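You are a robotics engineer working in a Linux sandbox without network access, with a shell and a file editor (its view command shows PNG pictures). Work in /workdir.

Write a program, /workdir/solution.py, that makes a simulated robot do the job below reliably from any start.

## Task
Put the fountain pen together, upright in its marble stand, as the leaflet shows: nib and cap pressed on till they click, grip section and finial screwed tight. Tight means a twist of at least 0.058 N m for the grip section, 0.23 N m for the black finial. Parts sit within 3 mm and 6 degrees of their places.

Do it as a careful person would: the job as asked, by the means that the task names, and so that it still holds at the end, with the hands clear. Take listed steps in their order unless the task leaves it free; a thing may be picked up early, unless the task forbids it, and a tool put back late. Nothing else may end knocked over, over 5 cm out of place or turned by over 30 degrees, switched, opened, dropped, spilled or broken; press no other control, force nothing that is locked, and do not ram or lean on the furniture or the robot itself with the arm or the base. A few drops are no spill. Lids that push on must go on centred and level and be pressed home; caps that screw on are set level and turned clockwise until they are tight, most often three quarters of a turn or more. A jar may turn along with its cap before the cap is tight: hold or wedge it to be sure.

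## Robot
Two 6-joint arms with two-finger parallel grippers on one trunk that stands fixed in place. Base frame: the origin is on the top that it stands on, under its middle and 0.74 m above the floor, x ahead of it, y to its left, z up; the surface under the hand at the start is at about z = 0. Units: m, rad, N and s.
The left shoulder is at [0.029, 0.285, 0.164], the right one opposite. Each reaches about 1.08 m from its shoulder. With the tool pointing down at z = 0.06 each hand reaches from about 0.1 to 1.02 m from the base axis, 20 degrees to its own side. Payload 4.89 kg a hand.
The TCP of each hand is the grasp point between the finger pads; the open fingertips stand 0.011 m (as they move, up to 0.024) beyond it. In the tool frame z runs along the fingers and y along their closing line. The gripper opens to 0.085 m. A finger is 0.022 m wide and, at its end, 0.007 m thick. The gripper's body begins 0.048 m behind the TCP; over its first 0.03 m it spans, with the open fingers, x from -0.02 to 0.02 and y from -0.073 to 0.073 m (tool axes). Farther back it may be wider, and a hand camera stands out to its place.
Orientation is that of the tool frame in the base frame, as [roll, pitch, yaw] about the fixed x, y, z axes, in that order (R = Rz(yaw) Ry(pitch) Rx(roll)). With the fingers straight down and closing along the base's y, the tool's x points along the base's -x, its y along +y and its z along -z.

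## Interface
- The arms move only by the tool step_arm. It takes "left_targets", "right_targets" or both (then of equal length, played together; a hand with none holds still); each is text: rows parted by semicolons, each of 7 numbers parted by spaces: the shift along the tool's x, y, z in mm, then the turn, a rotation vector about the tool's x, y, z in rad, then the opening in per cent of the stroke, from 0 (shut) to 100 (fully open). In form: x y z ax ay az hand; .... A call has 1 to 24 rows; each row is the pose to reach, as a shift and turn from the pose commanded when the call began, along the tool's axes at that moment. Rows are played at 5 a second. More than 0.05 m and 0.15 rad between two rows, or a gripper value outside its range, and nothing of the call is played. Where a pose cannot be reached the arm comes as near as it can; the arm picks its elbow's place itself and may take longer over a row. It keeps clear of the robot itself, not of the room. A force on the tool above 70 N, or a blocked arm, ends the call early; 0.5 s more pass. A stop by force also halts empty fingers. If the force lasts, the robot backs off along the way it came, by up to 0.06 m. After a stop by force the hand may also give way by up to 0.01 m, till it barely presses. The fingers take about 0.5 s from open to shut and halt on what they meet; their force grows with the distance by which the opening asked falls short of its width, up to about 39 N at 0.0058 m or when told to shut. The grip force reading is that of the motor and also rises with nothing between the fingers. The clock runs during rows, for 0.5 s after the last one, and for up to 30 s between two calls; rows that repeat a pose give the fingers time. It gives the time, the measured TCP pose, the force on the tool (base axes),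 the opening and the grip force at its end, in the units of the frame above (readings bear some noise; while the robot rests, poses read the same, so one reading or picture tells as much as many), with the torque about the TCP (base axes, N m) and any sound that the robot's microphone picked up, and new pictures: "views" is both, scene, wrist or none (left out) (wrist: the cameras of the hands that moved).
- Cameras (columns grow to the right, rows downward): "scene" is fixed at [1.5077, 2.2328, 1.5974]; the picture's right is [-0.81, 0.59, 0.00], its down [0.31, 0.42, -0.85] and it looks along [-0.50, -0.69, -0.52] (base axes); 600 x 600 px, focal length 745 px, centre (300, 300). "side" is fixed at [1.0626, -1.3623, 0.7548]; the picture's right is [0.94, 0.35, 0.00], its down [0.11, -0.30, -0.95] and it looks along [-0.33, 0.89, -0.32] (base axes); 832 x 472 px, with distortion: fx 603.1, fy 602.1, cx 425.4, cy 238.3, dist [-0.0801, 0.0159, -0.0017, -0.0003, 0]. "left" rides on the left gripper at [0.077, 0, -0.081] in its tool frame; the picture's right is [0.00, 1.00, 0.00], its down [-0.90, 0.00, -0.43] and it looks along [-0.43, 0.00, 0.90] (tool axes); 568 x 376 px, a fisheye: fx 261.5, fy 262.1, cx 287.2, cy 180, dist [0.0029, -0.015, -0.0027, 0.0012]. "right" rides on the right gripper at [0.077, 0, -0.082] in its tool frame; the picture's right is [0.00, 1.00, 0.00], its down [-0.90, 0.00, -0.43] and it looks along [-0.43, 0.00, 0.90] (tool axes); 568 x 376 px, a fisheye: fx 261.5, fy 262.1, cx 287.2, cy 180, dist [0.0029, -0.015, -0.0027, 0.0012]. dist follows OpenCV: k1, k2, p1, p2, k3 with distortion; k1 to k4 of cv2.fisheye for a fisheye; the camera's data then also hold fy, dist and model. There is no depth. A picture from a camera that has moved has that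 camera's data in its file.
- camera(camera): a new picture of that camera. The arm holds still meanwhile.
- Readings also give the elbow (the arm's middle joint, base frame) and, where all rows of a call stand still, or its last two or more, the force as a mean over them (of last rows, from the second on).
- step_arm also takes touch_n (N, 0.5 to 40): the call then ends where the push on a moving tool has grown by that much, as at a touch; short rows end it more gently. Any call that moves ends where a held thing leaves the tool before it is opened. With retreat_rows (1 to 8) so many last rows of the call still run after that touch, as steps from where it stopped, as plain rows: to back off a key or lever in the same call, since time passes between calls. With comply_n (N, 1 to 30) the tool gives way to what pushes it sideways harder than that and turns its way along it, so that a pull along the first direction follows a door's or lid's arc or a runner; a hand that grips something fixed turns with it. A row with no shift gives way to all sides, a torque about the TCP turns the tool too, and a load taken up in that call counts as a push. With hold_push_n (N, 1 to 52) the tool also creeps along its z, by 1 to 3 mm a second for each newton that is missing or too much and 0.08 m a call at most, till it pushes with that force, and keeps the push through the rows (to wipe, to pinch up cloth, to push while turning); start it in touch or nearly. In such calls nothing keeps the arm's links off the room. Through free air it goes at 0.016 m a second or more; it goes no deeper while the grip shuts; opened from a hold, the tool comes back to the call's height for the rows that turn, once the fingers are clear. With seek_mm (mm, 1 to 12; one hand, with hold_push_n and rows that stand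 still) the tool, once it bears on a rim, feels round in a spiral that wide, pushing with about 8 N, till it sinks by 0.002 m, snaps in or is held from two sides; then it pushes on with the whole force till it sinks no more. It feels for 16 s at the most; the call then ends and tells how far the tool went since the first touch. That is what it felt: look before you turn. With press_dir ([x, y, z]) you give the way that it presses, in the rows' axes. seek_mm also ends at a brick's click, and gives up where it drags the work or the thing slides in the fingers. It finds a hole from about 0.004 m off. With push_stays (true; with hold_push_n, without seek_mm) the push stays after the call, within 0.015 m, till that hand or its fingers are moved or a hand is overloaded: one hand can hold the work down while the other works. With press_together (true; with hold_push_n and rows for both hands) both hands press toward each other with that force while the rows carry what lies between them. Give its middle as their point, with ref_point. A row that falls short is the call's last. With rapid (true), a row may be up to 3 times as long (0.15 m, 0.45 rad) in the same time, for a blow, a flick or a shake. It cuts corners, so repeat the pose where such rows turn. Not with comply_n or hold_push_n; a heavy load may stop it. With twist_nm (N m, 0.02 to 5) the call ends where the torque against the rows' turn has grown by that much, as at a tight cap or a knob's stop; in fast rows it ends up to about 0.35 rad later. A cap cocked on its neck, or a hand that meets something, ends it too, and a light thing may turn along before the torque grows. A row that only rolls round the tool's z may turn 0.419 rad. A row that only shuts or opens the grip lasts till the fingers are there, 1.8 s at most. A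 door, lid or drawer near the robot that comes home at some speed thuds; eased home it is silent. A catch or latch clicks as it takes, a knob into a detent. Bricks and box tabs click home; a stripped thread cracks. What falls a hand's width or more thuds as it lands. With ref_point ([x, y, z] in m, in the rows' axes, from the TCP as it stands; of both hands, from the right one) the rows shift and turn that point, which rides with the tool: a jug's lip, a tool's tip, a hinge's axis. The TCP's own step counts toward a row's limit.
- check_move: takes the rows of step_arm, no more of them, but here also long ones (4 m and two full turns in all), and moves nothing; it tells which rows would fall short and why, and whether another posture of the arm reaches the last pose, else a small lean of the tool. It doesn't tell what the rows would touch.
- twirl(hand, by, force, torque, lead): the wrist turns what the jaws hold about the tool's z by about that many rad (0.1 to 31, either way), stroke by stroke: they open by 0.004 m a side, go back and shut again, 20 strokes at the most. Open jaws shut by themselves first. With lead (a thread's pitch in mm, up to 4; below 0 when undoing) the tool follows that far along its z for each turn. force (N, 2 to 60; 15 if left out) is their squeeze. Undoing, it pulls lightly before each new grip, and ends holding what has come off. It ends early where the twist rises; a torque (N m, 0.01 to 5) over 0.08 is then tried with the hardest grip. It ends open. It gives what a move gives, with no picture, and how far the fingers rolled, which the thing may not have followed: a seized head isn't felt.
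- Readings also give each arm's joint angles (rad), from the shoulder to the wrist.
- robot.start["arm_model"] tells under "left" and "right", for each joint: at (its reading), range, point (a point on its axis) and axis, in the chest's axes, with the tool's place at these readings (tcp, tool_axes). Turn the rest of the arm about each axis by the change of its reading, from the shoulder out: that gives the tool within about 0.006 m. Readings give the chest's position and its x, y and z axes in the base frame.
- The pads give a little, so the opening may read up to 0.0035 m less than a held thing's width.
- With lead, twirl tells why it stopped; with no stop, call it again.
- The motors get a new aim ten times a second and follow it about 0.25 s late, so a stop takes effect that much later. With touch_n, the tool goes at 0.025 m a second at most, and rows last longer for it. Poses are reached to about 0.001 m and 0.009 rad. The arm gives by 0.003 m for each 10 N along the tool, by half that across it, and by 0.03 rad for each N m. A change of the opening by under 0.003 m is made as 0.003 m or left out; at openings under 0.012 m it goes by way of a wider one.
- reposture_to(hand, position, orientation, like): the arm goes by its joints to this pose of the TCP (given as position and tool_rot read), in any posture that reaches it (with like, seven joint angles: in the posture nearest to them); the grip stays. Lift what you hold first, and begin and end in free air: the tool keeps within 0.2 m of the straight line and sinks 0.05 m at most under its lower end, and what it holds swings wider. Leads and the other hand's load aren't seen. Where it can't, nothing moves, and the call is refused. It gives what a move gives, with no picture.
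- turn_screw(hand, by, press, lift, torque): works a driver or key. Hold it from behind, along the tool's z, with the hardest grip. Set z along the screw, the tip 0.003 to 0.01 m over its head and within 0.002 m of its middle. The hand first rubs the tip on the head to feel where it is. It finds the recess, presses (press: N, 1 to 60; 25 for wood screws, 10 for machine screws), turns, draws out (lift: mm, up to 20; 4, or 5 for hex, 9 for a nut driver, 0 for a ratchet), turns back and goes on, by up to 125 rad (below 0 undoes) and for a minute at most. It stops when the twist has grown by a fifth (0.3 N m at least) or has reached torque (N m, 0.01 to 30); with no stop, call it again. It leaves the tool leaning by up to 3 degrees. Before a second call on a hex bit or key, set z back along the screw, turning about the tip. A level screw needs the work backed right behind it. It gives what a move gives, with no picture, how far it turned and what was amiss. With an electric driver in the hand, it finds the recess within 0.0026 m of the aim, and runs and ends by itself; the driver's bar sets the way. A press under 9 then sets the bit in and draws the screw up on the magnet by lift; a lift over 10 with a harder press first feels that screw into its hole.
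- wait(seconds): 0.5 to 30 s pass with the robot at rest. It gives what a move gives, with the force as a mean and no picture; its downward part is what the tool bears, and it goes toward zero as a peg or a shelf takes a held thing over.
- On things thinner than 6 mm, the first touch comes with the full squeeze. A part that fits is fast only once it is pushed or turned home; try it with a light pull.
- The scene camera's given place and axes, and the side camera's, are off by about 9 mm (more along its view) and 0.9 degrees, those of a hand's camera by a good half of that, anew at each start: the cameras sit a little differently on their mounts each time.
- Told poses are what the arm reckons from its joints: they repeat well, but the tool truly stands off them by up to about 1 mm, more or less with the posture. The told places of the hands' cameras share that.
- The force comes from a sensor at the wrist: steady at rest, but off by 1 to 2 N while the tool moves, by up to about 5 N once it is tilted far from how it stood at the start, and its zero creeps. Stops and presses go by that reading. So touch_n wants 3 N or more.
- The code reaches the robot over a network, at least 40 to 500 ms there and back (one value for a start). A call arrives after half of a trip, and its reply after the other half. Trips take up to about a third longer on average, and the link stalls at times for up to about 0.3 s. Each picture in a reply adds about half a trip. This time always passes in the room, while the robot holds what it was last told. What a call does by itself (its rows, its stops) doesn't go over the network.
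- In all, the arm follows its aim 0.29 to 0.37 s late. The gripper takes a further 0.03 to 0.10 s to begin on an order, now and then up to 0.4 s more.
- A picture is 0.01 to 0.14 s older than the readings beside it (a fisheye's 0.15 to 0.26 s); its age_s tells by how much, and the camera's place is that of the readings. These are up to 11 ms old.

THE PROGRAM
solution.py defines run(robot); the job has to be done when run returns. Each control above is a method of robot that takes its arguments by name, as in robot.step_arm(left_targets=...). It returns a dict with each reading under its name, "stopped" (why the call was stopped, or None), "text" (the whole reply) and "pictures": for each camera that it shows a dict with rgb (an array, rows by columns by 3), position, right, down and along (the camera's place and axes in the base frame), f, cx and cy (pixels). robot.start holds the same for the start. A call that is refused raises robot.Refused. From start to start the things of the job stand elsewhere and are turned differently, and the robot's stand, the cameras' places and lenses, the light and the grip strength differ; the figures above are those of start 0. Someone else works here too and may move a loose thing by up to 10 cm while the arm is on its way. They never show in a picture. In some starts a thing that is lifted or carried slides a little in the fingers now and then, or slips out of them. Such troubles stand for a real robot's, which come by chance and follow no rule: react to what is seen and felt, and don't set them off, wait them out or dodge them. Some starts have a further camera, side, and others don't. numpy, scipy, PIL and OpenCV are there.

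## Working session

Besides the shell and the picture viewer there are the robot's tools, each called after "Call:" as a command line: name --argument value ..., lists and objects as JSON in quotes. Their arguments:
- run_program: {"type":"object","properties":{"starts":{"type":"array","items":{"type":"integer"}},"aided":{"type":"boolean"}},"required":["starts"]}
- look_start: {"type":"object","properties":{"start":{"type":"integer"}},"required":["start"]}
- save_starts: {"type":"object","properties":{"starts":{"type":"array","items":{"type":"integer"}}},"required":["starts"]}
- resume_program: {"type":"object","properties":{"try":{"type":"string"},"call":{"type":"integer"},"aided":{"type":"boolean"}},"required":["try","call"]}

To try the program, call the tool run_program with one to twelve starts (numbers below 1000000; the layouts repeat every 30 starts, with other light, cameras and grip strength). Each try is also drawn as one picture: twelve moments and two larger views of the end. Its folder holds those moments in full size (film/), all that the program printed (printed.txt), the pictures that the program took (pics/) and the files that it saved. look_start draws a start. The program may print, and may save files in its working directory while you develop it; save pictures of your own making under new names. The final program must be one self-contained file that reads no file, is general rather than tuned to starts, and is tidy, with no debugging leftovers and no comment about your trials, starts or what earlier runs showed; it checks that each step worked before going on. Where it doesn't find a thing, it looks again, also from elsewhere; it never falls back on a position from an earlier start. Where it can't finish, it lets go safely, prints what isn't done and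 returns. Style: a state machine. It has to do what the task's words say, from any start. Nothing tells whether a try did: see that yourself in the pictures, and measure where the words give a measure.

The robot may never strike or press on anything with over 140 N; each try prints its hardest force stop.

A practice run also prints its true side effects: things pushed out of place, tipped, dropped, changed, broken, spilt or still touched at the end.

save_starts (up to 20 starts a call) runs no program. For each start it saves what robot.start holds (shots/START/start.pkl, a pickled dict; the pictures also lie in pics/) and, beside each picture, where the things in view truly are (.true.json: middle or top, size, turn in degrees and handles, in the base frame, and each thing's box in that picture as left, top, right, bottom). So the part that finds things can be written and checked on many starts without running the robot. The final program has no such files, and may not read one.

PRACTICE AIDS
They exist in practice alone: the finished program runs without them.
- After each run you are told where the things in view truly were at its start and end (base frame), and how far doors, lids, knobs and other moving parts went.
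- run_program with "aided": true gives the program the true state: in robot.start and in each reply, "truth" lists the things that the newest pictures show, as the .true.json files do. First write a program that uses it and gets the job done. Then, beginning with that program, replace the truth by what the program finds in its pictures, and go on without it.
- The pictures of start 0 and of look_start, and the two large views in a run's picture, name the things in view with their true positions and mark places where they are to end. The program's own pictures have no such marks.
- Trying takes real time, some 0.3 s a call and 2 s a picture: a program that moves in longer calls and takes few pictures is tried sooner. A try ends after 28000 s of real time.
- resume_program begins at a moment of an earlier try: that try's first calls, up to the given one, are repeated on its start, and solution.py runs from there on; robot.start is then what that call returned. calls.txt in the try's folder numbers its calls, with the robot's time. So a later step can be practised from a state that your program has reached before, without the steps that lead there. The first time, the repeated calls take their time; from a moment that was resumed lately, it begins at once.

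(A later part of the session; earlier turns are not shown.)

```bash
cd /workdir; cat src/s80_grasp.py
```

```text
# ---------------------------------------------------------------------------
# Choosing how to take a part, where to lay it down, and from where to watch it
# ---------------------------------------------------------------------------

PAD_HALF, PAD_LENGTH = 0.011, 0.0375
GAPE, TIGHT_GAPE = 0.009, 0.005
HOVER = 0.05
DEPTHS = np.array([11, 8, 6.5, 5.5, 4.5, 3.8, 3.2, 2.6, 2.1]) * MM
# Open places on the board, best first.
SPOTS = [(0.125, 0.0)] + [(x, side * y) for x, y in ((0.13, 0.05), (0.04, 0.16), (0.155, 0.16), (0.05, 0.28), (0.14, 0.28))
                          for side in (1, -1)]


def grasp_pose(part, lean, azimuth, spin, low, depth):
    """The tool in a part's frame; its pads cover the axis from a height up, and reach by a depth past it."""
    T, forward = aimed(azimuth, lean, spin), heading(azimuth)
    cosine, sine = np.cos(np.radians(lean)), np.sin(np.radians(lean))
    edge = min(depth / max(cosine, 1e-6), 2 * PAD_HALF)
    corner = depth * forward + (low + edge * sine - (depth - edge * cosine) * cosine / max(sine, 1e-6)) * EZ
    return shifted(T, corner - finger_tip(part.width) * T[:3, 2] - PAD_HALF * (cosine * forward + sine * EZ))


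def from_above(part, height, azimuth):
    """The tool on a part whose foot is at some height on the pen, from the pen's axis."""
    return shifted(grasp_pose(part, 0, azimuth, 0, part.lows[0], PAD_HALF), height * EZ)


def bearing(part, grasp):
    """The length along which the pads bear on a part, well inside their edges."""
    x, _, z = apply(inv(grasp), np.outer(np.linspace(*part.zone, 41), EZ)).T
    beyond = z - finger_tip(part.width)
    return np.ptp(part.zone) * np.mean((np.abs(x) < PAD_HALF - MM) & (beyond < -MM) & (beyond > -PAD_LENGTH))


def contacts(skin):
    """Where jaws that close along y meet some points, given from the middle of their tips, and how well
    they then hold: 0 unless they press on places that face each other well inside the pads, and up to 1."""
    x, y, z = skin[(np.abs(skin[:, 0]) < PAD_HALF + MM) & (skin[:, 2] < 0.5 * MM)].T
    if len(y) < 8 or not 0.002 < np.ptp(y) < 0.032:
        return 0.0, 0.0, 0.0
    inset = np.minimum(PAD_HALF - MM - np.abs(x), -z)
    a, b = (np.flatnonzero((gap < 0.15 * MM) & (inset > 1.5 * MM)) for gap in (y - y.min(), y.max() - y))
    facing = np.hypot(x[a, None] - x[b], z[a, None] - z[b]) < MM + 0.1 * np.ptp(y)
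    return y.min(), y.max(), min(np.minimum(inset[a, None], inset[b])[facing].max(initial=0) / 0.006, 1)


def beside_fingers(tool, points):
    """How far some points are to the side of shut fingers; those beyond their tips are not in their way."""
    x, y, z = np.abs(apply(inv(tool), points)).T
    return np.where(z < finger_tip(0) - MM, np.maximum(x - PAD_HALF, y - 0.0075), 1.0)


def yielded(skin, tool, things):
    """The least move on the level that frees some points from shut fingers and from fixed things; None if they jam."""
    move, radius = pose(), np.linalg.norm(skin.std(0))

    def room(points):
        return np.minimum(beside_fingers(tool, points), things.distances(points).min(0) + MM)

    for _ in range(12):
        points = apply(move, skin)
        rooms = room(points)
        point, depth = points[rooms.argmin()], -rooms.min()
        if depth < 0.2 * MM:
            return move
        normal = (room(point + 1e-5 * np.array([EX, EY])) + depth) / 1e-5
        if depth > 0.003 or not 0.3 < normal @ normal < 3:
            break
        lever = np.cross(point - points.mean(0), [*normal, 0])[2] / radius
        move = about(points.mean(0), np.r_[normal, 0, 0, 0, lever / radius] * depth / (normal @ normal + lever ** 2)) @ move
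    return None


def top_station(part):
    """The height of a part's foot at which all of it is clear above the pen."""
    pen_top = max([SOCKET.bounds[1, 2]] + [p.seat + p.length for p in PARTS[:PARTS.index(part)]])
    return pen_top + 0.016 - part.shape.bounds[0, 2]


def ring_marks(T, radius, *heights):
    return apply(T, [radius * heading(phi) + z * EZ for phi in range(0, 360, 60) for z in heights])


@dataclasses.dataclass(eq=False)
class Grasp:
    merit: float
    tool: np.ndarray
    width: float
    opening: float
    style: tuple = None     # grasps of one style need the same room at the pen
    hand: str = None
    travel: tuple = (0, 0, 0)       # for a shove: how the tool moves on,
    outcome: np.ndarray = None      # and the pose in which it should leave the part


def best_first(grasps):
    return sorted(grasps, key=lambda grasp: -grasp.merit)


class Planner:
    def __init__(self, mover):
        self.mover, self.rig, self.scene = mover, mover.rig, mover.scene

    def approach(self, solids, tool, width):
        """(merit, opening) for jaws that come down round something; None if they don't fit."""
        for gape in (GAPE, TIGHT_GAPE):
            jaws = hand_balls(width + gape)
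            around = solids.room(np.vstack([placed(backed(tool, by), jaws) for by in (0.012, 0.03)]))
            if around > 1.5 * MM and solids.room(placed(tool, np.vstack([jaws, hand_balls(width)]))) > 0.9 * MM:
                return min(around / 0.01, 0.6) + gape / 0.015, width + gape
        return None

    def grips(self, part, P):
        """The ways in which the jaws fit round a part in some pose, so as to put it on the pen."""
        upright = abs(P[2, 2]) > 0.9
        azimuths = azimuth_of(P[0] if upright else -P[2]) + (np.arange(0, 360, 15) if upright else np.arange(-36, 37, 12))
        solids = self.scene.solids(without=[part]).near(P[:3, 3], 0.2)
        own = Solids([(pose(middle), half, 0.0) for middle, half in part.shape.boxes()]) if part.shape.boxes() else None
        pads = np.vstack([hand_balls(part.width + TIGHT_GAPE), hand_balls(part.width)])
        pads = pads[pads[:, 3] == 0]
        found = []
        for lean, azimuth, low, spin in itertools.product(part.leans, azimuths, part.lows, (0, 180)):
            R = P[:3, :3] @ aimed(azimuth, lean)[:3, :3]
            if R[2, 2] > -0.6 or (spin and not lean):
                continue
            for depth in DEPTHS if lean else DEPTHS[:1]:
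                G = grasp_pose(part, lean, azimuth, spin, low, depth)
                if solids.room(placed(P @ G, pads)) > 0.95 * MM and (own is None or own.room(placed(G, pads)) > 0.3 * MM):
                    break
            else:
                continue
            borne = bearing(part, G) / min(np.ptp(part.zone), 0.012)
            way_in = self.approach(solids, P @ G, part.width) if borne > 0.35 else None
            if way_in:
                merit = min(borne, 1) + min(2 * depth / part.width, 0.7) + way_in[0] - 1.5 * abs(R[2, 1]) - lean / 300
                found.append(Grasp(merit, P @ G, part.width, way_in[1], (lean, spin, low, depth)))
        return best_first(found)

    def pinches(self, part, P):
        """The ways in which the jaws can lift a part at all, anywhere along it or by its ends; plain ones first.

        One that stands on its head is taken aslant, so that it can be laid on its side."""
        solids = self.scene.solids(without=[part]).near(P[:3, 3], 0.2)
        skin = apply(P, part.skin)
        azimuths = azimuth_of(P[:3, 2]) + np.arange(0, 360, 15 if abs(P[2, 2]) > 0.9 else 90)
        tiers = [([0], [0]), ([-15, 15, -30, 30, -45, 45], [0]), ([0, -20, 20, -40, 40], [-10, 10, -20, 20])]
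        for pitches, rolls in [([-50, 50], [0])] * bool(P[2, 2] < -0.9) + tiers:
            found = []
            for azimuth, pitch, roll in grid(azimuths, pitches, rolls):
                frame = pose(apply(P, part.zone.mean() * EZ)) @ aimed(azimuth, pitch) @ turn(EX, roll)
                local = apply(inv(frame), skin)
                for middle in np.arange(-0.032, 0.033, 0.004):
                    for tip in local[:, 2].max() - np.array([1, 2, 3, 4, 5.5, 7, 10, 13]) * MM:
                        left, right, hold = contacts(local - [middle, 0, tip])
                        tool = frame @ pose([middle, (left + right) / 2, tip - finger_tip(right - left)])
                        way_in = hold and self.approach(solids, tool, right - left)
                        if way_in:
                            merit = way_in[0] + hold - abs(middle) / 0.02 - (right - left) / 0.06 - abs(pitch) / 100 - abs(roll) / 40
                            found.append(Grasp(merit, tool, right - left, way_in[1]))
                            break
            yield from best_first(found)

    def shoves(self, part, P):
        """The ways in which shut fingers can push a part out into the open."""
        scene, jaws, skin = self.scene, hand_balls(0), apply(P, part.skin[::3])
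        things, solids = Solids.of(scene.bodies([part])), scene.solids([part]).near(P[:3, 3], 0.2)
        own, middle = Solids.of([(part.shape, P)]), skin.mean(0)
        floor = ground(scene.board, middle)

        def openness(points):
            inside = (MAT_BOX[1] - np.abs(apply(inv(scene.board @ MAT_BOX[0]), points)))[:, :2].min()
            return min(things.distances(points).min(), inside - 0.01, 0.03)

        found, before = [], openness(skin)
        for azimuth, spin, (toward, lean), aside in itertools.product(
                range(0, 360, 15), (0, 90), ((0, 0), (0, 20), (90, 20), (-90, 20)), np.arange(-0.024, 0.025, 0.003)):
            way, tool = heading(azimuth), aimed(azimuth + toward, lean, spin)
            tips = apply(tool, jaws[jaws[:, 3] == 0, :3])
            tool = shifted(tool, (middle - finger_tip(0) * tool[:3, 2] + aside * np.cross(EZ, way)) * [1, 1, 0]
                           + (floor + 0.0015 - tips[:, 2].min()) * EZ)
            track = [shifted(tool, along * way) for along in np.arange(-0.06, 0.11, 0.0025)]
            first = next((i for i, T in enumerate(track[:30]) if beside_fingers(T, skin).min() < 0.003), 0) - 1
            descent = np.vstack([placed(backed(track[first], by), jaws) for by in (0, 0.012, 0.03)])
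            if first < 0 or min(solids.room(descent), own.room(descent)) < 1.4 * MM:
                continue
            move, best = pose(), None
            for T in track[first:first + 32]:
                step = yielded(apply(move, skin), T, things)
                if step is None or solids.room(placed(T, jaws)) < 1.4 * MM:
                    break
                move, travel = step @ move, (T - track[first])[:3, 3]
                gain = openness(apply(move, skin)) - before
                merit = gain / 0.01 - np.linalg.norm(rotvec(move)) / 2 - np.linalg.norm(travel) / 0.1 - lean / 100
                if gain > 0.002 and (best is None or merit > best.merit):
                    best = Grasp(merit, track[first], 0.0, 0.0, travel=travel, outcome=move @ P)
            found += [best, dataclasses.replace(best, tool=best.tool @ turn(EZ, 180))] if best else []
        return best_first(found)

    def reachable(self, part, grasps):
        """Some grasps, each with every hand that can reach it."""
        space = functools.cache(lambda hand, opening: self.mover.space(hand, opening, [part]))
        for grasp in grasps:
            for hand in HANDS if grasp.tool[1, 3] > 0 else HANDS[::-1]:
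                room = space(hand, grasp.opening).room
                end = shifted(grasp.tool, grasp.travel)
                if room(grasp.tool, end) > 0 and room(backed(grasp.tool, HOVER), backed(end, HOVER), shifted(end, 0.04 * EZ)) > 0.002:
                    yield dataclasses.replace(grasp, hand=hand)

    def spins(self, hand, part, hold):
        """(room, spin) for the turns about the pen's axis in which a hand can put on what it holds."""
        scene = self.scene
        if scene.solids([part]).room(placed(scene.on_axis(part.release) @ inv(hold), hand_balls(part.width))) < 0.2 * MM:
            return []
        space, found = self.mover.space(hand, part.width + GAPE, [part, *scene.pen]), []
        for spin in np.arange(-180, 180, 10):
            tools = [scene.on_axis(height, spin) @ inv(hold) for height in (part.release, top_station(part) + 0.01)]
            room = space.room(*tools, backed(tools[0], 0.035))
            if room > 0.006:
                joints = space.arm.joints(tools[0])
                found.append((min(room, 0.03, 0.1 * min(*(joints - space.arm.low), *(space.arm.high - joints))), spin))
        return sorted(found, key=lambda item: -item[0] + abs(item[1]) * (1e-4 if part.front else 1e-7))

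    def direct(self, part, P, rooms):
        """Grasps from which a part can go straight onto the pen; rooms keeps the room there by hand and style."""
        for grasp in self.reachable(part, self.grips(part, P)):
            key = grasp.hand, grasp.style
            if key not in rooms:
                rooms[key] = max([room for room, _ in self.spins(grasp.hand, part, inv(grasp.tool) @ P)], default=0)
            if rooms[key]:
                grasp.merit += rooms[key] / 0.06
                yield grasp

    def resting_places(self, hand, part, hold, lay, rooms):
        """Poses in which a hand can lay down a part: the way it lay, for a direct grasp to follow; or else anyhow."""
        scene = self.scene
        space = self.mover.space(hand, part.width + GAPE, [part])
        things = Solids.of(scene.bodies([part]))
        tiers = [(levelled(part, lay), 2.4), (levelled(part, lay), 0.0), *[(rest, 0.0) for rest in part.rests]]
        for way, least in tiers + [(aimed(0, 0) @ hold, None)]:
            for (x, y), yaw in itertools.product(SPOTS, sorted(range(-180, 180, 30), key=abs)):
                P = turn(EZ, yaw) @ way
                P = grounded(part, shifted(P, apply(scene.board, [x, y, 0]) - part.middle(P)), scene.board)
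                tool = P @ inv(hold)
                if (things.room(placed(P, part.balls)) > 0.02 and space.room(shifted(tool, 0.006 * EZ)) > 0.002
                        and space.room(shifted(tool, 0.04 * EZ), backed(tool, HOVER)) > 0.006
                        and (least is None or any(grasp.merit > least for grasp in itertools.islice(self.direct(part, P, rooms), 3)))):
                    yield P

    def lookouts(self, hand, marks, bodies, other, dips, distances, liking):
        """Poses from which a hand's camera sees some marks past some bodies, best first.

        other: balls of the other arm; liking: how good a direction of view is."""
        space, target = self.mover.space(hand, STROKE, other=other, blanket=BLANKET), marks.mean(0)
        eyes = []
        for azimuth, dip, distance in grid(np.arange(0, 360, 15), dips, distances):
            along = heading(azimuth) * np.cos(np.radians(dip)) - EZ * np.sin(np.radians(dip))
            eye = target - distance * along
            beyond = trace(bodies, eye, unit(marks - eye))[0] - np.linalg.norm(marks - eye, axis=1)
            seen = np.mean(np.where(beyond > 0.1, 1.0, 0.7) * (beyond > 0))
            eyes.append((seen ** 2 * liking(along) / (distance + 0.1), eye, along))
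        for _, eye, along in sorted(eyes, key=lambda item: -item[0]):
            best, most = None, 0.005
            for pitch, roll in itertools.product((-5, -20, 8), (180, 0, 120, -120, 60, -60, 90, -90)):
                T = pose(eye, axes(along, np.cross(along, EZ))) @ turn(EZ, roll) @ turn(EX, pitch) @ inv(MOUNT)
                if most < 0.012 and (room := space.room(T)) > most:
                    best, most = T, room
            if best is not None:
                yield best

    def twist(self, hand, part, azimuths, by, other=None):
        """(azimuth, degrees): where a hand from above can turn a part farthest toward a given turn; or None."""
        space = self.mover.space(hand, part.width + GAPE, self.scene.pen, other)

        @functools.cache
        def wrist(azimuth):
            tools = [self.scene.stand @ from_above(part, part.seat + up, azimuth) for up in (0, part.thread + 0.035)]
            return space.arm.joints(tools[0])[5] if space.room(*tools) > 0.006 else np.nan

        def reach(azimuth):
            turned, step = 0, 10 * np.sign(by)
            while abs(turned) < abs(by) and abs(wrist((azimuth + turned + step) % 360) - wrist((azimuth + turned) % 360)) < 1:
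                turned += step
            return np.clip(turned, -abs(by), abs(by))

        ways = [(azimuth, reach(azimuth)) for azimuth in azimuths if not np.isnan(wrist(azimuth % 360))]
        return max(ways, key=lambda way: abs(way[1]) - 2 * abs(wrist(way[0] % 360)), default=None)

    def holds(self, part, heights):
        """(hand, pose from the pen's axis) of the ways to hold a part of the pen from the side, roomiest first."""
        scene, found = self.scene, []
        others = scene.solids(without=[p for p in scene.pen if p is not CLIP])
        for hand in HANDS:
            space = self.mover.space(hand, part.width + 2 * GAPE, scene.pen)
            for lean, azimuth in grid((85, 78, 70), np.arange(0, 360, 8)):
                poses = [pose(height * EZ) @ backed(aimed(azimuth, lean, 180), finger_tip(part.width) - 0.01) for height in heights]
                if space.arm.joints(scene.stand @ poses[0]) is None:
                    continue
                H = next((H for H in poses if others.room(placed(scene.stand @ H, hand_balls(part.width))) > 0.7 * MM), None)
                room = -1 if H is None else space.room(*[scene.stand @ backed(H, by) for by in (0, 0.02, 0.04)])
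                if room > 0.005:
                    joints = space.arm.joints(scene.stand @ H)
                    slack = min(*(joints - space.arm.low), *(space.arm.high - joints))
                    found.append((min(room, 0.015, 0.1 * slack) + lean * 1e-4, hand, H))
        return [(hand, H) for _, hand, H in sorted(found, key=lambda item: -item[0])]

    def teams(self, part):
        """(holding hand, its pose from the pen's axis, (first azimuth, stroke) for the other) to screw a part on."""
        base, heights = COUNTERHOLD[part]
        found = []
        for hand, H in self.holds(base, heights)[:40]:
            other = self.mover.swept(hand, [self.scene.stand @ H], base.width + GAPE)
            way = self.twist(OTHER[hand], part, np.arange(0, 360, 10), -160, other)
            if way and way[1] <= -50:
                found.append((min(-way[1], 120) - 1.5 * len(found), hand, H, way))
        return [team[1:] for team in sorted(found, key=lambda team: -team[0])]
```

```bash
cd /workdir; cat src/s85_work.py src/s75_pen.py src/s60_plan.py
```

```text
# ---------------------------------------------------------------------------
# What the hands do
# ---------------------------------------------------------------------------

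EMPTY = 0.002           # jaws that are shut to less than this hold nothing
LIKELY, SURE = 0.3, 0.45    # merits of a sighting
GLIMPSED, SEEN, WELL_SEEN = 0.3, 0.41, 0.6  # shares of a part's edges that a fit has found


def rolling(degrees, pace, sink=0.0):
    count = min(int(abs(degrees) / pace) + 1, 22)
    return [pose(share * sink * EZ) @ turn(EZ, share * degrees) for share in np.arange(1, count + 1) / count]


class Worker:
    def __init__(self, robot):
        self.rig, self.scene = Rig(robot), Scene()
        self.mover = Mover(self.rig, self.scene)
        self.planner = Planner(self.mover)

    # Looking

    def look(self, hand):
        return self.rig.look(hand, mat_points(self.scene.board))

    def view_of(self, point, distances, liking):
        """A picture of a place on the board from above, or None."""
        marks = ring_marks(pose(point), 0.012, 0.004)
        bodies = self.scene.bodies(without=self.scene.loose)
        for hand in HANDS if point[1] > 0 else HANDS[::-1]:
            places = self.planner.lookouts(hand, marks, bodies, None, (58, 70), distances, liking)
            if any(self.mover.go(hand, T, STROKE) for T in itertools.islice(places, 5)):
                return self.look(hand)
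        return None

    def post(self, worker, tools, width, marks, liking):
        """Post the other hand where it sees some marks on the pen, clear of a hand that works in some poses."""
        hand, swept = OTHER[worker], self.mover.swept(worker, tools + [self.rig.tool(worker)], width + GAPE)
        places = self.planner.lookouts(hand, marks, [(hand_shape(width), tools[0])], swept, (12, 22, 35, 48), (0.11, 0.13, 0.16, 0.2, 0.25), liking)
        if not any(self.mover.try_go(hand, T, STROKE) for T in itertools.islice(places, 12)):
            self.mover.park(hand)

    def surround(self, part, azimuth):
        """Post both hands where they see a part on the pen, looking about along an azimuth."""
        marks = ring_marks(self.scene.stand @ self.scene.pen[part], part.width / 2, part.length - 0.006, part.length + 0.002)
        for hand in HANDS:
            toward = heading(azimuth + 45 * SIDE[hand])
            self.post(hand, [self.rig.tool(hand)], self.rig.width(hand), marks, lambda along: 1.2 + along @ toward)

    def best_fit(self, views, hand, part, guesses, enough):
        """Fit the pen with a part that is on it or held over it, from the best of some guesses."""
        fits = []
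        for guess in guesses:
            fits += [PenFit(self.rig, self.scene, views, hand, part if part in self.scene.pen else None, guess, spans)
                     for spans in ((4, 3, 2.5, 2, 2), (10, 7, 5, 3.5, 2.5, 2, 2))]
            best = max(fits, key=lambda fit: np.prod(fit.support_of(part)) * fit.support()[0])
            if best.support_of(part)[0] > enough:
                break
        return best

    def fit_pen(self, hand, part, guesses, enough=WELL_SEEN):
        """Look with both hands, and make that fit."""
        fit = self.best_fit([self.look(h) for h in HANDS], hand, part, guesses, enough)
        if fit.stand_missing():
            raise Moved("the stand is not where it was")
        self.scene.stand = fit.level_stand()
        return fit

    # Taking and letting go

    def holding(self, hand):
        return self.rig.width(hand) > EMPTY

    def grip(self, hand, width):
        """Shut the jaws on something of a known width; if they meet none, they open and draw back."""
        opening = self.rig.opening[hand]
        self.rig.jaws(hand, 0)
        found = self.rig.width(hand)
        if not max(width - 0.0035, EMPTY) < found < width + 0.002:
            self.let_go(hand, opening)
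            raise Trouble(f"the {hand} jaws shut to {found / MM:.1f} mm, not {width / MM:.1f}")

    def let_go(self, hand, opening, by=HOVER):
        self.rig.jaws(hand, opening)
        self.rig.shift(hand, -by * self.rig.tool(hand)[:3, 2])

    def reach(self, hand, tool, point=None):
        """Go along the fingers to a pose, gently at the end.  With a point of the tool, that is placed exactly."""
        rig, start = self.rig, self.rig.tool(hand)
        *aside, distance = (inv(start) @ tool)[:3, 3]
        if np.hypot(*aside) > 0.015 or distance > 0.1:
            raise Trouble(f"the {hand} hand is not in line with its grasp")
        stopped = rig.slide(hand, backed(tool, distance - 0.005))
        if point is not None:
            rig.settle(hand, backed(tool, distance - 0.005), point)
        stopped = stopped or rig.shift(hand, (inv(rig.tool(hand)) @ tool)[2, 3] * tool[:3, 2], 0.004, touch_n=5)
        short = (inv(rig.tool(hand)) @ tool)[2, 3]
        if stopped:
            rig.shift(hand, -(0.0008 if short < 0.0015 else distance - short) * tool[:3, 2])
        if stopped and short >= 0.0015:
            raise Trouble(f"the {hand} hand met something {short / MM:.0f} mm short of its grasp")

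    def take(self, part, grasp):
        """From above a loose part: see that it is still there, grasp it and lift it."""
        rig, scene, hand = self.rig, self.scene, grasp.hand
        hold = inv(grasp.tool) @ scene.loose[part]
        others = scene.bodies([part]) + [(SHEET, scene.board)]
        P, fit = refine(part, scene.loose[part], [self.look(hand)], others, level=True)
        if fit.support()[0] < GLIMPSED and len(fit.owner) > 20:
            raise Trouble(f"the {part.name} is not where it was")
        scene.loose[part] = P
        self.reach(hand, P @ inv(hold))
        self.grip(hand, grasp.width)
        scene.held[hand] = part, hold
        del scene.loose[part]
        scene.untouched.discard(part)
        self.carefully(hand, rig.shift(hand, 0.04 * EZ))

    def on_pen(self, hand):
        """The pose, from the stand, of what a hand holds, if that is about in line with the pen; else None."""
        T = inv(self.scene.stand) @ self.rig.tool(hand) @ self.scene.held[hand][1]
        return T if np.hypot(*T[:2, 3]) < 0.03 else None

    def draw_up(self, hand):
        """Lift what a hand holds straight off the pen."""
        T = self.on_pen(hand)
        lacking = 0 if T is None else top_station(self.scene.held[hand][0]) - T[2, 3]
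        if lacking > 0.004:
            self.carefully(hand, self.rig.shift(hand, lacking * EZ))

    def push(self, part, shove):
        """From above, put shut fingers beside a loose part and push it along."""
        rig, hand = self.rig, shove.hand
        self.reach(hand, shove.tool, np.zeros(3))
        rig.shift(hand, shove.travel, 0.004, touch_n=5)
        rig.shift(hand, -0.003 * unit(shove.travel))
        rig.shift(hand, -HOVER * shove.tool[:3, 2])
        rig.jaws(hand, GAPE)
        self.scene.loose[part] = shove.outcome

    def carefully(self, hand, stopped):
        if stopped or not self.holding(hand):
            raise Trouble(f"the {hand} hand's load: {stopped or 'gone'}")

    def set_down(self, hand, P):
        """From above, lower what a hand holds to a pose on the mat, and leave it there."""
        rig, (part, hold) = self.rig, self.scene.held[hand]
        rig.shift(hand, (P[2, 3] - (rig.tool(hand) @ hold)[2, 3]) * EZ, 0.003, touch_n=4)
        del self.scene.held[hand]
        self.scene.loose[part] = P
        self.let_go(hand, rig.width(hand) + GAPE)

    # Work on the pen from above

    def headroom(self, part):
        """How far a hand has to rise from its grip on a part of the pen to be clear above it all."""
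        pen = self.scene.pen
        return max(T[2, 3] + p.length for p, T in pen.items()) - pen[part][2, 3] - part.lows[0] + 0.015

    def over(self, part, azimuth):
        """The pose in which a hand waits over a part of the pen, and the one in which it grips it."""
        tool = self.scene.stand @ from_above(part, self.scene.pen[part][2, 3], azimuth)
        return backed(tool, self.headroom(part)), tool

    def hover(self, hand, part, azimuth):
        if not any(go(hand, self.over(part, azimuth)[0], part.width + GAPE) for go in (self.mover.try_go, self.mover.go)):
            raise Trouble(f"the {hand} hand finds no way to the {part.name}")

    def seize(self, hand, part, azimuth, axis):
        """From over it, grip a part of the pen on the axis that a fit has given."""
        self.reach(hand, axis @ from_above(part, self.scene.pen[part][2, 3], azimuth), np.zeros(3))
        self.grip(hand, part.width)

    def release(self, hand, part):
        self.let_go(hand, part.width + GAPE, self.headroom(part))

    def roll(self, hand, degrees, pace, sink=0.0, lift=0.0, **options):
        """Turn a hand clockwise by so many degrees a row, sinking along or lifted meanwhile.

        Gives how far it went, and whether it was stopped."""
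        before, rows = self.rig.tool(hand), rolling(degrees, pace, sink)
        if lift:
            rows = [backed(row, lift) for row in [pose()] + rows] + rows[-1:]
        stopped = self.rig.rows(hand, rows, **options)
        return spin_of(inv(before) @ self.rig.tool(hand)), stopped not in (None, SHORT)

    def stroke(self, hand, part, degrees, pace, twist):
        """One stroke of screwing, from a grip to a new one; gives the same as roll."""
        done, stopped = self.roll(hand, degrees, pace, PITCH * degrees / 360, twist_nm=twist)
        back = rolling(-done, 23)
        rows = [pose()] + back + back[-1:] * 3
        self.rig.rows(hand, rows, [part.width + GAPE] * (len(rows) - 1) + [0])
        return done, stopped


class PenFit(Fit):
    """Fits the pen in its stand, and what a hand holds over it, to pictures taken at one moment.

    The given hand's told pose counts as exact, so stand, axis and hold are as that hand has to take
    them.  pen holds the parts' poses from the axis.  unsure is a part on the pen whose height,
    lean and turn are to be found out; guess is its pose, or the held part's, to start from."""

    def __init__(self, rig, scene, views, hand, unsure, guess, spans):
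        self.scene, self.tool, self.views = scene, rig.tool(hand), views
        self.load, self.first_hold = scene.held.get(hand, (None, None))
        self.first_pen = dict(scene.pen)
        if unsure is None:
            self.first_hold = guess
        else:
            self.first_pen[unsure] = guess
        sigmas = [[0.0012] * 3 + [0.002, 0.002, 0.005], [0.0003] * 2 + [0.0001, 0.012, 0.012, 1e-6]]
        sigmas.append([0.003, 0.0003, 0.003, 0.015, 0.06, 0.015] if self.load else [1e-6] * 6)
        for part in scene.pen:
            play = 0.0004 if part in (CARTRIDGE, BAND, CLIP) else 0.0001
            sigmas.append([0.001, 0.001, 0.004, 0.04, 0.04, 0.3 if part.front else 1e-6] if part is unsure
                          else [play, play, 0.0002, 1e-6, 1e-6, 0.05 if part.front else 1e-6])
        sigmas += [[0.0003] * 3 + [0.002] * 3 if view.hand == hand else [0.0012] * 3 + [0.003] * 3 for view in views]
        self.rest = [(SHEET, scene.board)] + scene.pegs() + scene.lying_about()
        super().__init__(views, self.arrange, np.ravel(sigmas), spans)
        self.arrange(self.x)

    def arrange(self, x):
        x = x.reshape(-1, 6)
        self.stand = self.scene.stand @ nudge(x[0])
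        self.axis = self.stand @ about(SOCKET.middle, x[1])
        self.pen = {part: T @ nudge(six) for (part, T), six in zip(self.first_pen.items(), x[3:])}
        fitted = [(part.shape, self.axis @ T) for part, T in self.pen.items()]
        if self.load:
            self.hold = about(apply(self.first_hold, self.load.zone.mean() * EZ), x[2]) @ self.first_hold
            fitted.append((self.load.shape, self.tool @ self.hold))
        fitted += [(shape, self.stand @ T) for shape, T in STAND]
        return [(view.T @ nudge(six), fitted, self.rest + view.hands()) for view, six in zip(self.views, x[3 + len(self.pen):])]

    def level_stand(self):
        """The stand's pose, kept flat on the mat."""
        return self.scene.stand @ nudge(self.x[:6] * [1, 1, 0, 0, 0, 1])

    def support_of(self, part):
        share, count = self.support([*self.pen, self.load].index(part))
        return min(share, count / 20), count

    def stand_missing(self):
        """Whether the stand should show well in the pictures, and doesn't."""
        own = self.owner >= len(self.pen) + bool(self.load)
        return own.sum() > 100 and self.agrees[own].mean() < 0.2


# ---------------------------------------------------------------------------
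# What is where, and ways for the arms among it
# ---------------------------------------------------------------------------

class Scene:
    """Where things are believed to be.

    site: the board's first pose, from which the surroundings are reckoned;
    loose: the poses of parts that lie about; pen: those of parts on the stand, in its frame;
    held: for a hand, its part and that part's pose in the tool; untouched: the parts that may still
    stand in their holders, even where the pictures leave that in doubt."""

    def __init__(self):
        self.site = self.board = self.stand = None
        self.loose, self.pen, self.held = {}, {}, {}
        self.untouched = {part for part in PARTS if part.holder is not None}

    def move_board(self, board):
        carried = board @ inv(self.board)
        self.board, self.stand = board, carried @ self.stand
        self.loose = {part: carried @ T for part, T in self.loose.items()}

    def pegs(self):
        return [(shape, self.board @ T) for shape, T in PEGS]

    def on_stand(self, without=()):
        return [(shape, self.stand @ T) for shape, T in STAND + [(p.shape, T) for p, T in self.pen.items() if p not in without]]

    def lying_about(self, without=()):
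        return [(part.shape, T) for part, T in self.loose.items() if part not in without]

    def bodies(self, without=()):
        """The pegs, the stand and the parts that are not in a hand, as (shape, pose)."""
        return self.pegs() + self.on_stand(without) + self.lying_about(without)

    def solids(self, without=(), blanket=0.0):
        """With a blanket, the mat counts as so much higher, for what may lie on it unseen."""
        doubtful = [(part.shape, self.board @ part.holder) for part in PARTS if part in self.untouched and part not in without]
        boxes = [(self.site @ T, half, margin) for T, half, margin in SURROUNDINGS]
        return Solids.of(self.bodies(without) + doubtful, boxes + [(self.board @ MAT_BOX[0], MAT_BOX[1], blanket)])

    def on_axis(self, height, spin=0.0):
        return self.stand @ pose(height * EZ) @ turn(EZ, spin)


class Space:
    """The room that one arm has at an opening, with a load (part, pose in the tool) or without."""

    def __init__(self, rig, hand, solids, width, load=None, other=None):
        self.arm, self.solids, self.other = rig.arms[hand], solids, other
        self.gripper = hand_balls(width)
        if load is not None:
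            self.gripper = np.vstack([placed(load[1], load[0].balls), self.gripper])

    def cover(self, q):
        """Balls that cover the links and the gripper, and both as the robot keeps them from its other arm."""
        T, chain = self.arm.forward(q)
        links, gripper = link_balls(chain), placed(T, self.gripper)
        kept = np.vstack([links, gripper])
        kept[FOREARM, 3] += 0.01
        return links, gripper, kept

    def room_at(self, q):
        links, gripper, kept = self.cover(q)
        return min(self.solids.room(np.vstack([links, gripper])), room_between(gripper, links[LONG_LINKS]) - 0.025,
                   self.arm.ahead(q) - 0.16, room_between(kept, self.other) - 0.004)

    def room(self, *poses):
        """The least room at some poses; it is -1 where one is out of reach."""
        joints = [self.arm.joints(T) for T in poses]
        return -1.0 if any(q is None for q in joints) else min(self.room_at(q) for q in joints)

    def leg(self, a, b, pace=1.0):
        """Joint angles on a straight way, a row apart, slow at both ends."""
        poses = [self.arm.forward(a + t * (b - a))[0] for t in np.linspace(0, 1, 9)]
        steps = [inv(A) @ B for A, B in zip(poses, poses[1:])]
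        rows = 8 * max(max(np.linalg.norm(S[:3, 3]) / 0.044, np.linalg.norm(rotvec(S)) / 0.135) for S in steps)
        speeds = np.array([0.25, 0.6] + [1.0] * int(max(rows * pace - 0.5, 0)) + [0.6, 0.25])
        return [a + t * (b - a) for t in np.cumsum(speeds) / speeds.sum()]

    def route(self, start, goal, margin):
        """Poses, a row apart, along a way that keeps a margin except near its ends; None if none is found."""
        ends = [self.arm.joints(start, strict=False), self.arm.joints(goal)]
        if ends[0] is None or ends[1] is None or self.room_at(ends[1]) < 0:
            return None
        slack = [self.room_at(q) - 0.001 for q in ends]

        def clear(q):
            allowed = [room + 0.05 * np.abs(q - end).max() for room, end in zip(slack, ends)]
            return self.room_at(q) >= min(margin, *allowed)

        def free(corners):
            return all(clear(q) for a, b in zip(corners, corners[1:]) for q in self.leg(a, b, pace=2.5))

        def exits(T, q):
            """(rank, joint angles) at a pose, and at poses drawn up and back from it."""
            drawn = [self.arm.joints(shifted(backed(T, back), up * EZ)) for back, up in ((0, 0.05), (0, 0.11), (0.08, 0.05), (0.1, 0.17))]
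            return [(rank, q) for rank, q in enumerate([q] + drawn) if q is not None]

        pairs = itertools.product(exits(start, ends[0]), exits(goal, ends[1]))
        detours = [(a[1], b[1]) for a, b in sorted(pairs, key=lambda pair: pair[0][0] + pair[1][0])]
        chance = np.random.default_rng(0)
        for attempt in range(len(detours) + 100):
            first, last = detours[attempt % len(detours)]
            between = []
            if attempt >= len(detours):
                via = first + chance.uniform(0.2, 0.8) * (last - first) + chance.normal(0, 0.1 + attempt / 250, 6)
                between = [np.clip(via, self.arm.low, self.arm.high)]
            corners = [ends[0], first, *between, last, ends[1]]
            corners = [ends[0]] + [b for a, b in zip(corners, corners[1:]) if np.abs(b - a).max() > 1e-6]
            if all(clear(q) for q in between) and free(corners):
                way = [self.arm.forward(q)[0] for a, b in zip(corners, corners[1:]) for q in self.leg(a, b)]
                return way or [goal]
        return None


BLANKET = 0.018


class Mover:
    """Takes the hands from place to place."""

    PARKED = {hand: pose([0.32, 0.29 * SIDE[hand], 0.52]) @ aimed(0, 0) for hand in HANDS}

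    def __init__(self, rig, scene):
        self.rig, self.scene = rig, scene

    def swept(self, hand, poses, width=None):
        """Balls that cover an arm and its load in some poses."""
        space = Space(self.rig, hand, None, self.rig.width(hand) if width is None else width, self.scene.held.get(hand))
        return np.vstack([space.cover(space.arm.joints(T, strict=False))[2] for T in poses])

    def space(self, hand, width, without=(), other=None, load=None, blanket=0.0):
        """other: balls that cover the other arm; if none are given, it is taken to be parked."""
        if other is None:
            other = self.swept(OTHER[hand], [self.PARKED[OTHER[hand]]], STROKE)
        return Space(self.rig, hand, self.scene.solids(without, blanket), width, load, other)

    def try_go(self, hand, goal, opening=None):
        """Go to a pose, if there is a free way; the jaws go to an opening meanwhile."""
        rig = self.rig
        opening = rig.opening[hand] if opening is None else opening
        other = self.swept(OTHER[hand], [rig.tool(OTHER[hand])])
        space = self.space(hand, max(opening, rig.width(hand)), other=other, load=self.scene.held.get(hand), blanket=BLANKET)
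        way = space.route(rig.tool(hand), goal, 0.015) or space.route(rig.tool(hand), goal, 0.004)
        if way is None:
            return False
        rig.opening[hand] = opening
        stopped = rig.play(hand, way)
        if stopped not in (None, SHORT):
            raise Trouble(f"the {hand} arm was stopped on its way: {stopped}")
        return not stopped

    def go(self, hand, goal, opening=None):
        """The same, with the other arm parked first."""
        return self.make_way(OTHER[hand]) and self.try_go(hand, goal, opening)

    def parked(self, hand):
        return np.linalg.norm((self.rig.tool(hand) - self.PARKED[hand])[:3, 3]) < 0.02

    def park(self, hand):
        return self.parked(hand) or self.try_go(hand, self.PARKED[hand])

    def make_way(self, hand):
        """Park a hand; if the other one shuts it in, that goes first."""
        return self.park(hand) or (self.park(OTHER[hand]) and self.park(hand))
```

```bash
cd /workdir; cat dev/job.py dev/build.py dev/ed.py dev/lg.sh dev/ld.py dev/rel.py dev/yaws.py; ls runs | tail -15; ls runs/052_start55; df -h /workdir | tail -1; nproc; free -g | head -2
```

```text
"""dev wrapper: logging, truth, state pickles.  solution.py: exec(open(job.py)); run=make(...)"""
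import sys; sys.path.insert(0,'/workdir/dev')
import build, pickle, time, glob, os, traceback, copy, io
exec(build.source())
np.set_printoptions(precision=4, suppress=True, linewidth=170)
NAMES={'barrel':'pen barrel','ink cartridge':'ink cartridge','gold band':'gold band','grip section':'grip section','gold nib':'gold nib','cap':'teal pen cap','pocket clip':'pocket clip','black finial':'black finial'}
class Pk(pickle.Pickler):
    def persistent_id(s,o):
        if isinstance(o,Part): return ('part',o.name)
        if isinstance(o,State): return ('state',o.name)
class Unpk(pickle.Unpickler):
    def persistent_load(s,i): return State[i[1]] if i[0]=='state' else next(p for p in PARTS if p.name==i[1])
SKIP=('rig','scene','mover','planner','n','log','t0','out','full','stop','truths','quiet')
def snapshot(j):
    return dict(job={k:(str(v) if isinstance(v,Exception) else v) for k,v in j.__dict__.items() if k not in SKIP and isinstance(v,(list,dict,tuple,str,int,float,np.ndarray,np.number,type(None),Exception,set))},
        scene=dict(j.scene.__dict__),rig={k:v for k,v in j.rig.__dict__.items() if k in('offset','mount','grey','opening','heard')},n=j.n)
def dumps(o):
    f=io.BytesIO(); Pk(f).dump(o); return f.getvalue()
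def loads(b): return Unpk(io.BytesIO(b)).load()
def restore(j,d):
    j.__dict__.update(d['job']); j.scene.__dict__.update(d['scene']); j.rig.__dict__.update(d['rig']); j.n=d['n']
    if j.scene.site is None: j.scene.site=j.scene.board
_locate,_refine,_calibrate,_track=locate,refine,calibrate,track
def track(T,*a,**k):
    r=_track(T,*a,**k)
    if J and (r is None or r is not T): J.say('  TRACK',len(a[0]),None if r is None else ((r-T)[:2,3]*1e3).round(1))
    return r
J=None
def locate(scene,views,parts):
    r=_locate(scene,views,parts)
    if J: J.say('  seen '+', '.join('%s %.2f%s'%(p.name[-4:],m,J.err(p,T)) for p,(m,T) in r.items() if m>0.2 or p is J.part))
    return r
def calibrate(rig,scene,views):
    f=_calibrate(rig,scene,views)
    if J: J.say('  cal %.2f n%d'%(f.support()[0],len(views)),scene.board[:2,3],'off',(f.x[3:6]*1e3).round(1),(f.x[12:15]*1e3).round(1))
    return f
class Dev(Job):
    maxsearch,maxrecover=25,6
    def __init__(s,robot,stop=None):
        global J
        super().__init__(robot); J=s; s.n=0; s.log=[]; s.out=open('log.txt','w'); s.stop=stop; s.truths={}; s.full=[]; s.t0=time.time()
        call,look=s.rig.call,s.rig.look
        def counted(name,**k):
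            s.n+=1; r=call(name,**k)
            for t in r.get('truth') or []: s.truths[t['name']]=t
            if r.get('stopped') or r.get('heard'):
                h='left' if 'left_targets' in k else 'right'
                s.say('  #%d %s %s F%s T%s w%.1f'%(s.n,(r.get('stopped') or '')[:60],r.get('heard') or '',r[h+'_contact_force'],r[h+'_wrist_torque'],r[h+'_grip_width']*1e3))
            return r
        def looked(h,pts):
            v=look(h,pts); d=dict(v.__dict__); d.update(rgb=v.rgb.astype(np.uint8),image=None,maps=None,broad=None,grey=s.rig.grey[h],tools=dict(v.tools),n=s.n,truth=s.rig.read.get('truth'),tag=s.full[-1][0],snap=dumps(snapshot(s)))
            s.log.append((v if s.full[-1][0].endswith('SURVEY') else None,d)); return v
        rows=s.rig.rows
        def rowed(*a,**k):
            r=rows(*a,**k)
            if r==SHORT:
                Q=[s.rig.arms[h].joints(s.rig.tool(h),False) for h in HANDS]; A,B=[s.mover.swept(h,[s.rig.tool(h)]) for h in HANDS]
                D=np.linalg.norm(A[:,None,:3]-B[:,:3],axis=2)-A[:,3:]-B[:,3]; i,k=np.unravel_index(D.argmin(),D.shape)
                s.say('  #%d SHORT %s'%(s.n,a[0]),Q[0].round(2),Q[1].round(2),'pair',i,k,'%.0f'%(D.min()*1e3))
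            return r
        s.rig.call,s.rig.look,s.rig.rows=counted,looked,rowed
    def say(s,*a): print(*a,file=s.out,flush=True)
    def err(s,p,T):
        t=s.truths.get(NAMES[p.name])
        return '' if t is None else '(%.0f)'%(np.linalg.norm(p.middle(T)[:2]-t['centre'][:2])*1e3)
    def fit_pen(s,hand,part,guesses,*a,**k):
        before=s.scene.stand; f=super().fit_pen(hand,part,guesses,*a,**k); held=part not in s.scene.pen
        T=inv(f.axis)@f.tool@f.hold if held else f.pen[part]; t=s.truths.get(NAMES[part.name])
        txt=''
        if held: D=inv(s.scene.held[hand][1])@f.hold; txt='dhold %s %.0f'%((D[:3,3]*1e3).round(1),angle(D[:3,2],EZ))
        s.say('  fit #%d %.2f/%d all %.2f'%(s.n,*f.support_of(part),f.support()[0]),(T[:3,3]*1e3).round(1),'tilt %.1f spin %.0f'%(angle(T[:3,2],EZ),spin_of(T)),txt,'st',((s.scene.stand-before)[:2,3]*1e3).round(1),
              '' if t is None else 'TRUE z%.0f t%s y%s'%(t['foot_top_z'][0]*1e3-9,t['tilt'],t['yaw']-90))
        return f
    def take(s,part,g):
        s.say('  grasp %s %.1f %s open %.0f'%(g.hand,g.merit,g.style and tuple(round(float(x),4) for x in g.style),g.opening*1e3)); super().take(part,g); s.say('  w%.1f'%(s.rig.width(g.hand)*1e3))
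    def step(s,state):
        name=s.todo[0].name[-4:].strip() if s.todo and s.todo[0] else ''
        s.full.append((name+' '+state.name,s.n,dumps((state,snapshot(s)))))
        if (s.stop and s.stop(s,state)) or s.visits[State.SEARCH]>s.maxsearch or s.visits[State.RECOVER]>s.maxrecover: s.say('STOP'); print('DEV STOP',s.full[-1][0]); return State.DONE
        s.say('%s %s #%d t%.0f r%.0f'%(name,state.name,s.n,s.rig.read['clock'],time.time()-s.t0))
        r=super().step(state)
        if state is State.RELOCATE: s.say('  board',s.scene.board[:2,3],'%.1f'%spin_of(s.scene.board),'stand',s.scene.stand[:2,3],'%.1f'%spin_of(s.scene.stand))
        if r in(State.RECOVER,State.RELOCATE) and state is not State.RELOCATE: s.say('  TROUBLE',s.trouble if isinstance(s.trouble,Trouble) else ''.join(traceback.format_exception(s.trouble))[-900:])
        if state is State.SURVEY:
            for v,d in s.log: d['T']=d['T'] if v is None else v.T
            s.log=[(None,d) for v,d in s.log]
        return r
    def go(s,state):
        try:
            while state is not State.DONE: state=s.step(state)
        except Exception: s.say(traceback.format_exc()); print(traceback.format_exc()[-700:])
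        for v,d in s.log: d['T']=d['T'] if v is None else v.T
        pickle.dump([d for v,d in s.log],open('views.pkl','wb')); pickle.dump(dict(states=s.full,start={k:s.rig.robot.start[k] for k in('arm_model','chest position')}),open('states.pkl','wb'))
        odd=collections.Counter(t for t,_,_ in s.full if t.split()[-1] in('RECOVER','SEARCH','LAY_DOWN','SHOVE','GIVE_UP'))
        print('calls',s.n,'clock %.0f real %.0f'%(s.rig.read['clock'],time.time()-s.t0),dict(odd))
def make(resume=None,stop=None,only=None,tweak=None):
    def run(robot):
        state=State.SURVEY
        if resume:
            D=pickle.load(open(sorted(glob.glob(f'/workdir/runs/{resume[0]}*/states.pkl'),key=len)[0],'rb'))
            for k,v in D['start'].items(): robot.start.setdefault(k,v)
        j=Dev(robot,stop)
        if only:
            j.todo=[None]+only[int(os.getcwd().split('start')[-1].split('_')[0])%30]; j.stop=lambda j,state: state is State.INSERT
        if resume:
            state,d=loads([b for t,n,b in D['states'] if n==resume[1]][0]); restore(j,d)
        if tweak: state=tweak(j) or state
        j.go(state)
    return run
import glob
def source(upto='s99'):
    return ''.join(open(f).read() for f in sorted(glob.glob('/workdir/src/s*.py')) if f.split('/')[-1][:3] <= upto)
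def write_lib():
    open('/workdir/dev/lib.py','w').write(source())
if __name__=='__main__':
    write_lib()
def sub(p,old,new):
    p='/workdir/src/'+p if '/' not in p else p
    s=open(p).read(); assert s.count(old)==1,(p,s.count(old),old); open(p,'w').write(s.replace(old,new))
def between(p,a,b,new):
    p='/workdir/src/'+p if '/' not in p else p
    s=open(p).read(); i=s.index(a); j=s.index(b,i) if b else len(s); open(p,'w').write(s[:i]+new+s[j:])
# lg.sh run from-pattern lines
sed -n "/$2/,\$p" /workdir/runs/$1/log.txt | sed 's/ the force on the tool change//; s/  st \[[^]]*\]//; s/stopped in //; s/ r[0-9]*$//' | cut -c1-150 | head -${3:-40}
"""offline loader for Job runs"""
exec(open('/workdir/dev/job.py').read())
from view import sheet,zoom,gam
from PIL import Image
def unpack(d):
    v=View.__new__(View); v.__dict__.update(d); v.tools=dict(v.tools); v.rgb=v.rgb.astype(np.float32); v.develop(v.grey); return v
def raw(run): return pickle.load(open(sorted(glob.glob(f'/workdir/runs/{run}*/views.pkl'),key=len)[0],'rb'))
def views(run,*ns): return [unpack(d) for d in raw(run) if d['n'] in ns]
st0=pickle.load(open('/workdir/shots/0/start.pkl','rb'))
class R0: start=st0
def job_at(v):
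    j=Job(R0); restore(j,loads(v.snap))
    for h in HANDS:
        T=v.tools[h]; j.rig.read[h+'_position']=T[:3,3]-j.rig.offset[h]; j.rig.read[h+'_tool_rot']=Rotation.from_matrix(T[:3,:3]).as_euler('xyz'); j.rig.read[h+'_grip_width']=v.widths[h]
    return j
def draw(v,fitted,rest=(),c=None,r=None,s=2,span=2,g=0.8,ry=None,cam=None):
    kept=v.T; v.T=v.T if cam is None else cam
    if c is None: c=v.size/2; r=c[0]; ry=c[1]
    elif len(c)==3: c=v.project(np.array(c))
    ry=ry or r; im=gam(zoom(v.rgb.astype(np.uint8),c,r,s,ry),g)
    if len(fitted):
      o,loc,pix,n,i,ou=expected_edges(v,list(fitted)+list(rest),len(fitted))
      if len(o):
        f,cl=seek_edges(v,pix,n,i,ou,span)
        for p,q,k in zip(pix,pix+f[:,None]*n,cl):
            P=(p-c+[r,ry])*s; Q=(q-c+[r,ry])*s
            cv2.circle(im,tuple((P*16).astype(int)),10,(255,0,0) if k>0 else (255,0,255),-1,cv2.LINE_AA,4)
            if k>0: cv2.line(im,tuple((P*16).astype(int)),tuple((Q*16).astype(int)),(0,255,0),1,cv2.LINE_AA,4)
    v.T=kept; return im
def tru(v,part): return next((t for t in v.truth or [] if t['name']==NAMES[part.name]),None)
"""relative yaws over a run: grip-barrel, nib-grip, cap-grip, clip-cap, finial-cap"""
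import pickle,sys,glob
def w(a): return (a+180)%360-180
for run in sys.argv[1:]:
    V=pickle.load(open(glob.glob(f'/workdir/runs/{run}/views.pkl')[0],'rb')); cur={}; print(run)
    for a,b,start in (('grip section','pen barrel','tion VERIFY'),('gold nib','grip section','nib FACE'),('teal pen cap','grip section','cap PRESS'),('pocket clip','teal pen cap','clip VERIFY'),('black finial','teal pen cap','nial VERIFY')):
        on=False; last=None; out=[]
        for d in V:
            on=on or d['tag']==start
            t={t['name']:t for t in d['truth'] or []}
            if on and a in t and b in t:
                k=w(t[a]['yaw']-t[b]['yaw'])
                if last is None or abs(w(k-last))>1.5: out.append('%s#%d %.0f'%(d['tag'],d['n'],k)); last=k
        print('   ',a[-4:],' | '.join(out))
import pickle,sys,glob
for run in sys.argv[1:]:
    V=pickle.load(open(glob.glob(f'/workdir/runs/{run}/views.pkl')[0],'rb')); last=None; out=[]; cur={}; on=False
    for d in V:
        on=on or d['tag']=='nib FACE'
        for t in d['truth'] or []: cur[t['name']]=t['yaw']
        k=tuple(cur.get(n) for n in('pen barrel','gold nib','teal pen cap','pocket clip'))
        if on and d['hand']=='right' and (last is None or max(abs(a-b) for a,b in zip(k,last))>1.5) and d['tag'].split()[-1] not in('FIND','PICK','SEARCH'): out.append('%s#%d %s'%(d['tag'],d['n'],' '.join('%.0f'%x for x in k))); last=k
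    print(run,' | '.join(out))
047_start6
048_start7
049_start7
050_start7
051_start7
052_start34
052_start42
052_start43
052_start45
052_start49
052_start50
052_start51
052_start55
052_start56
052_start57
calls.txt
film.png
log.txt
printed.txt
solution.py
states.pkl
/dev/vda        252G  2.2G   79G   3% /
2
               total        used        free      shared  buff/cache   available
Mem:               3           0           3           0           0           3
```

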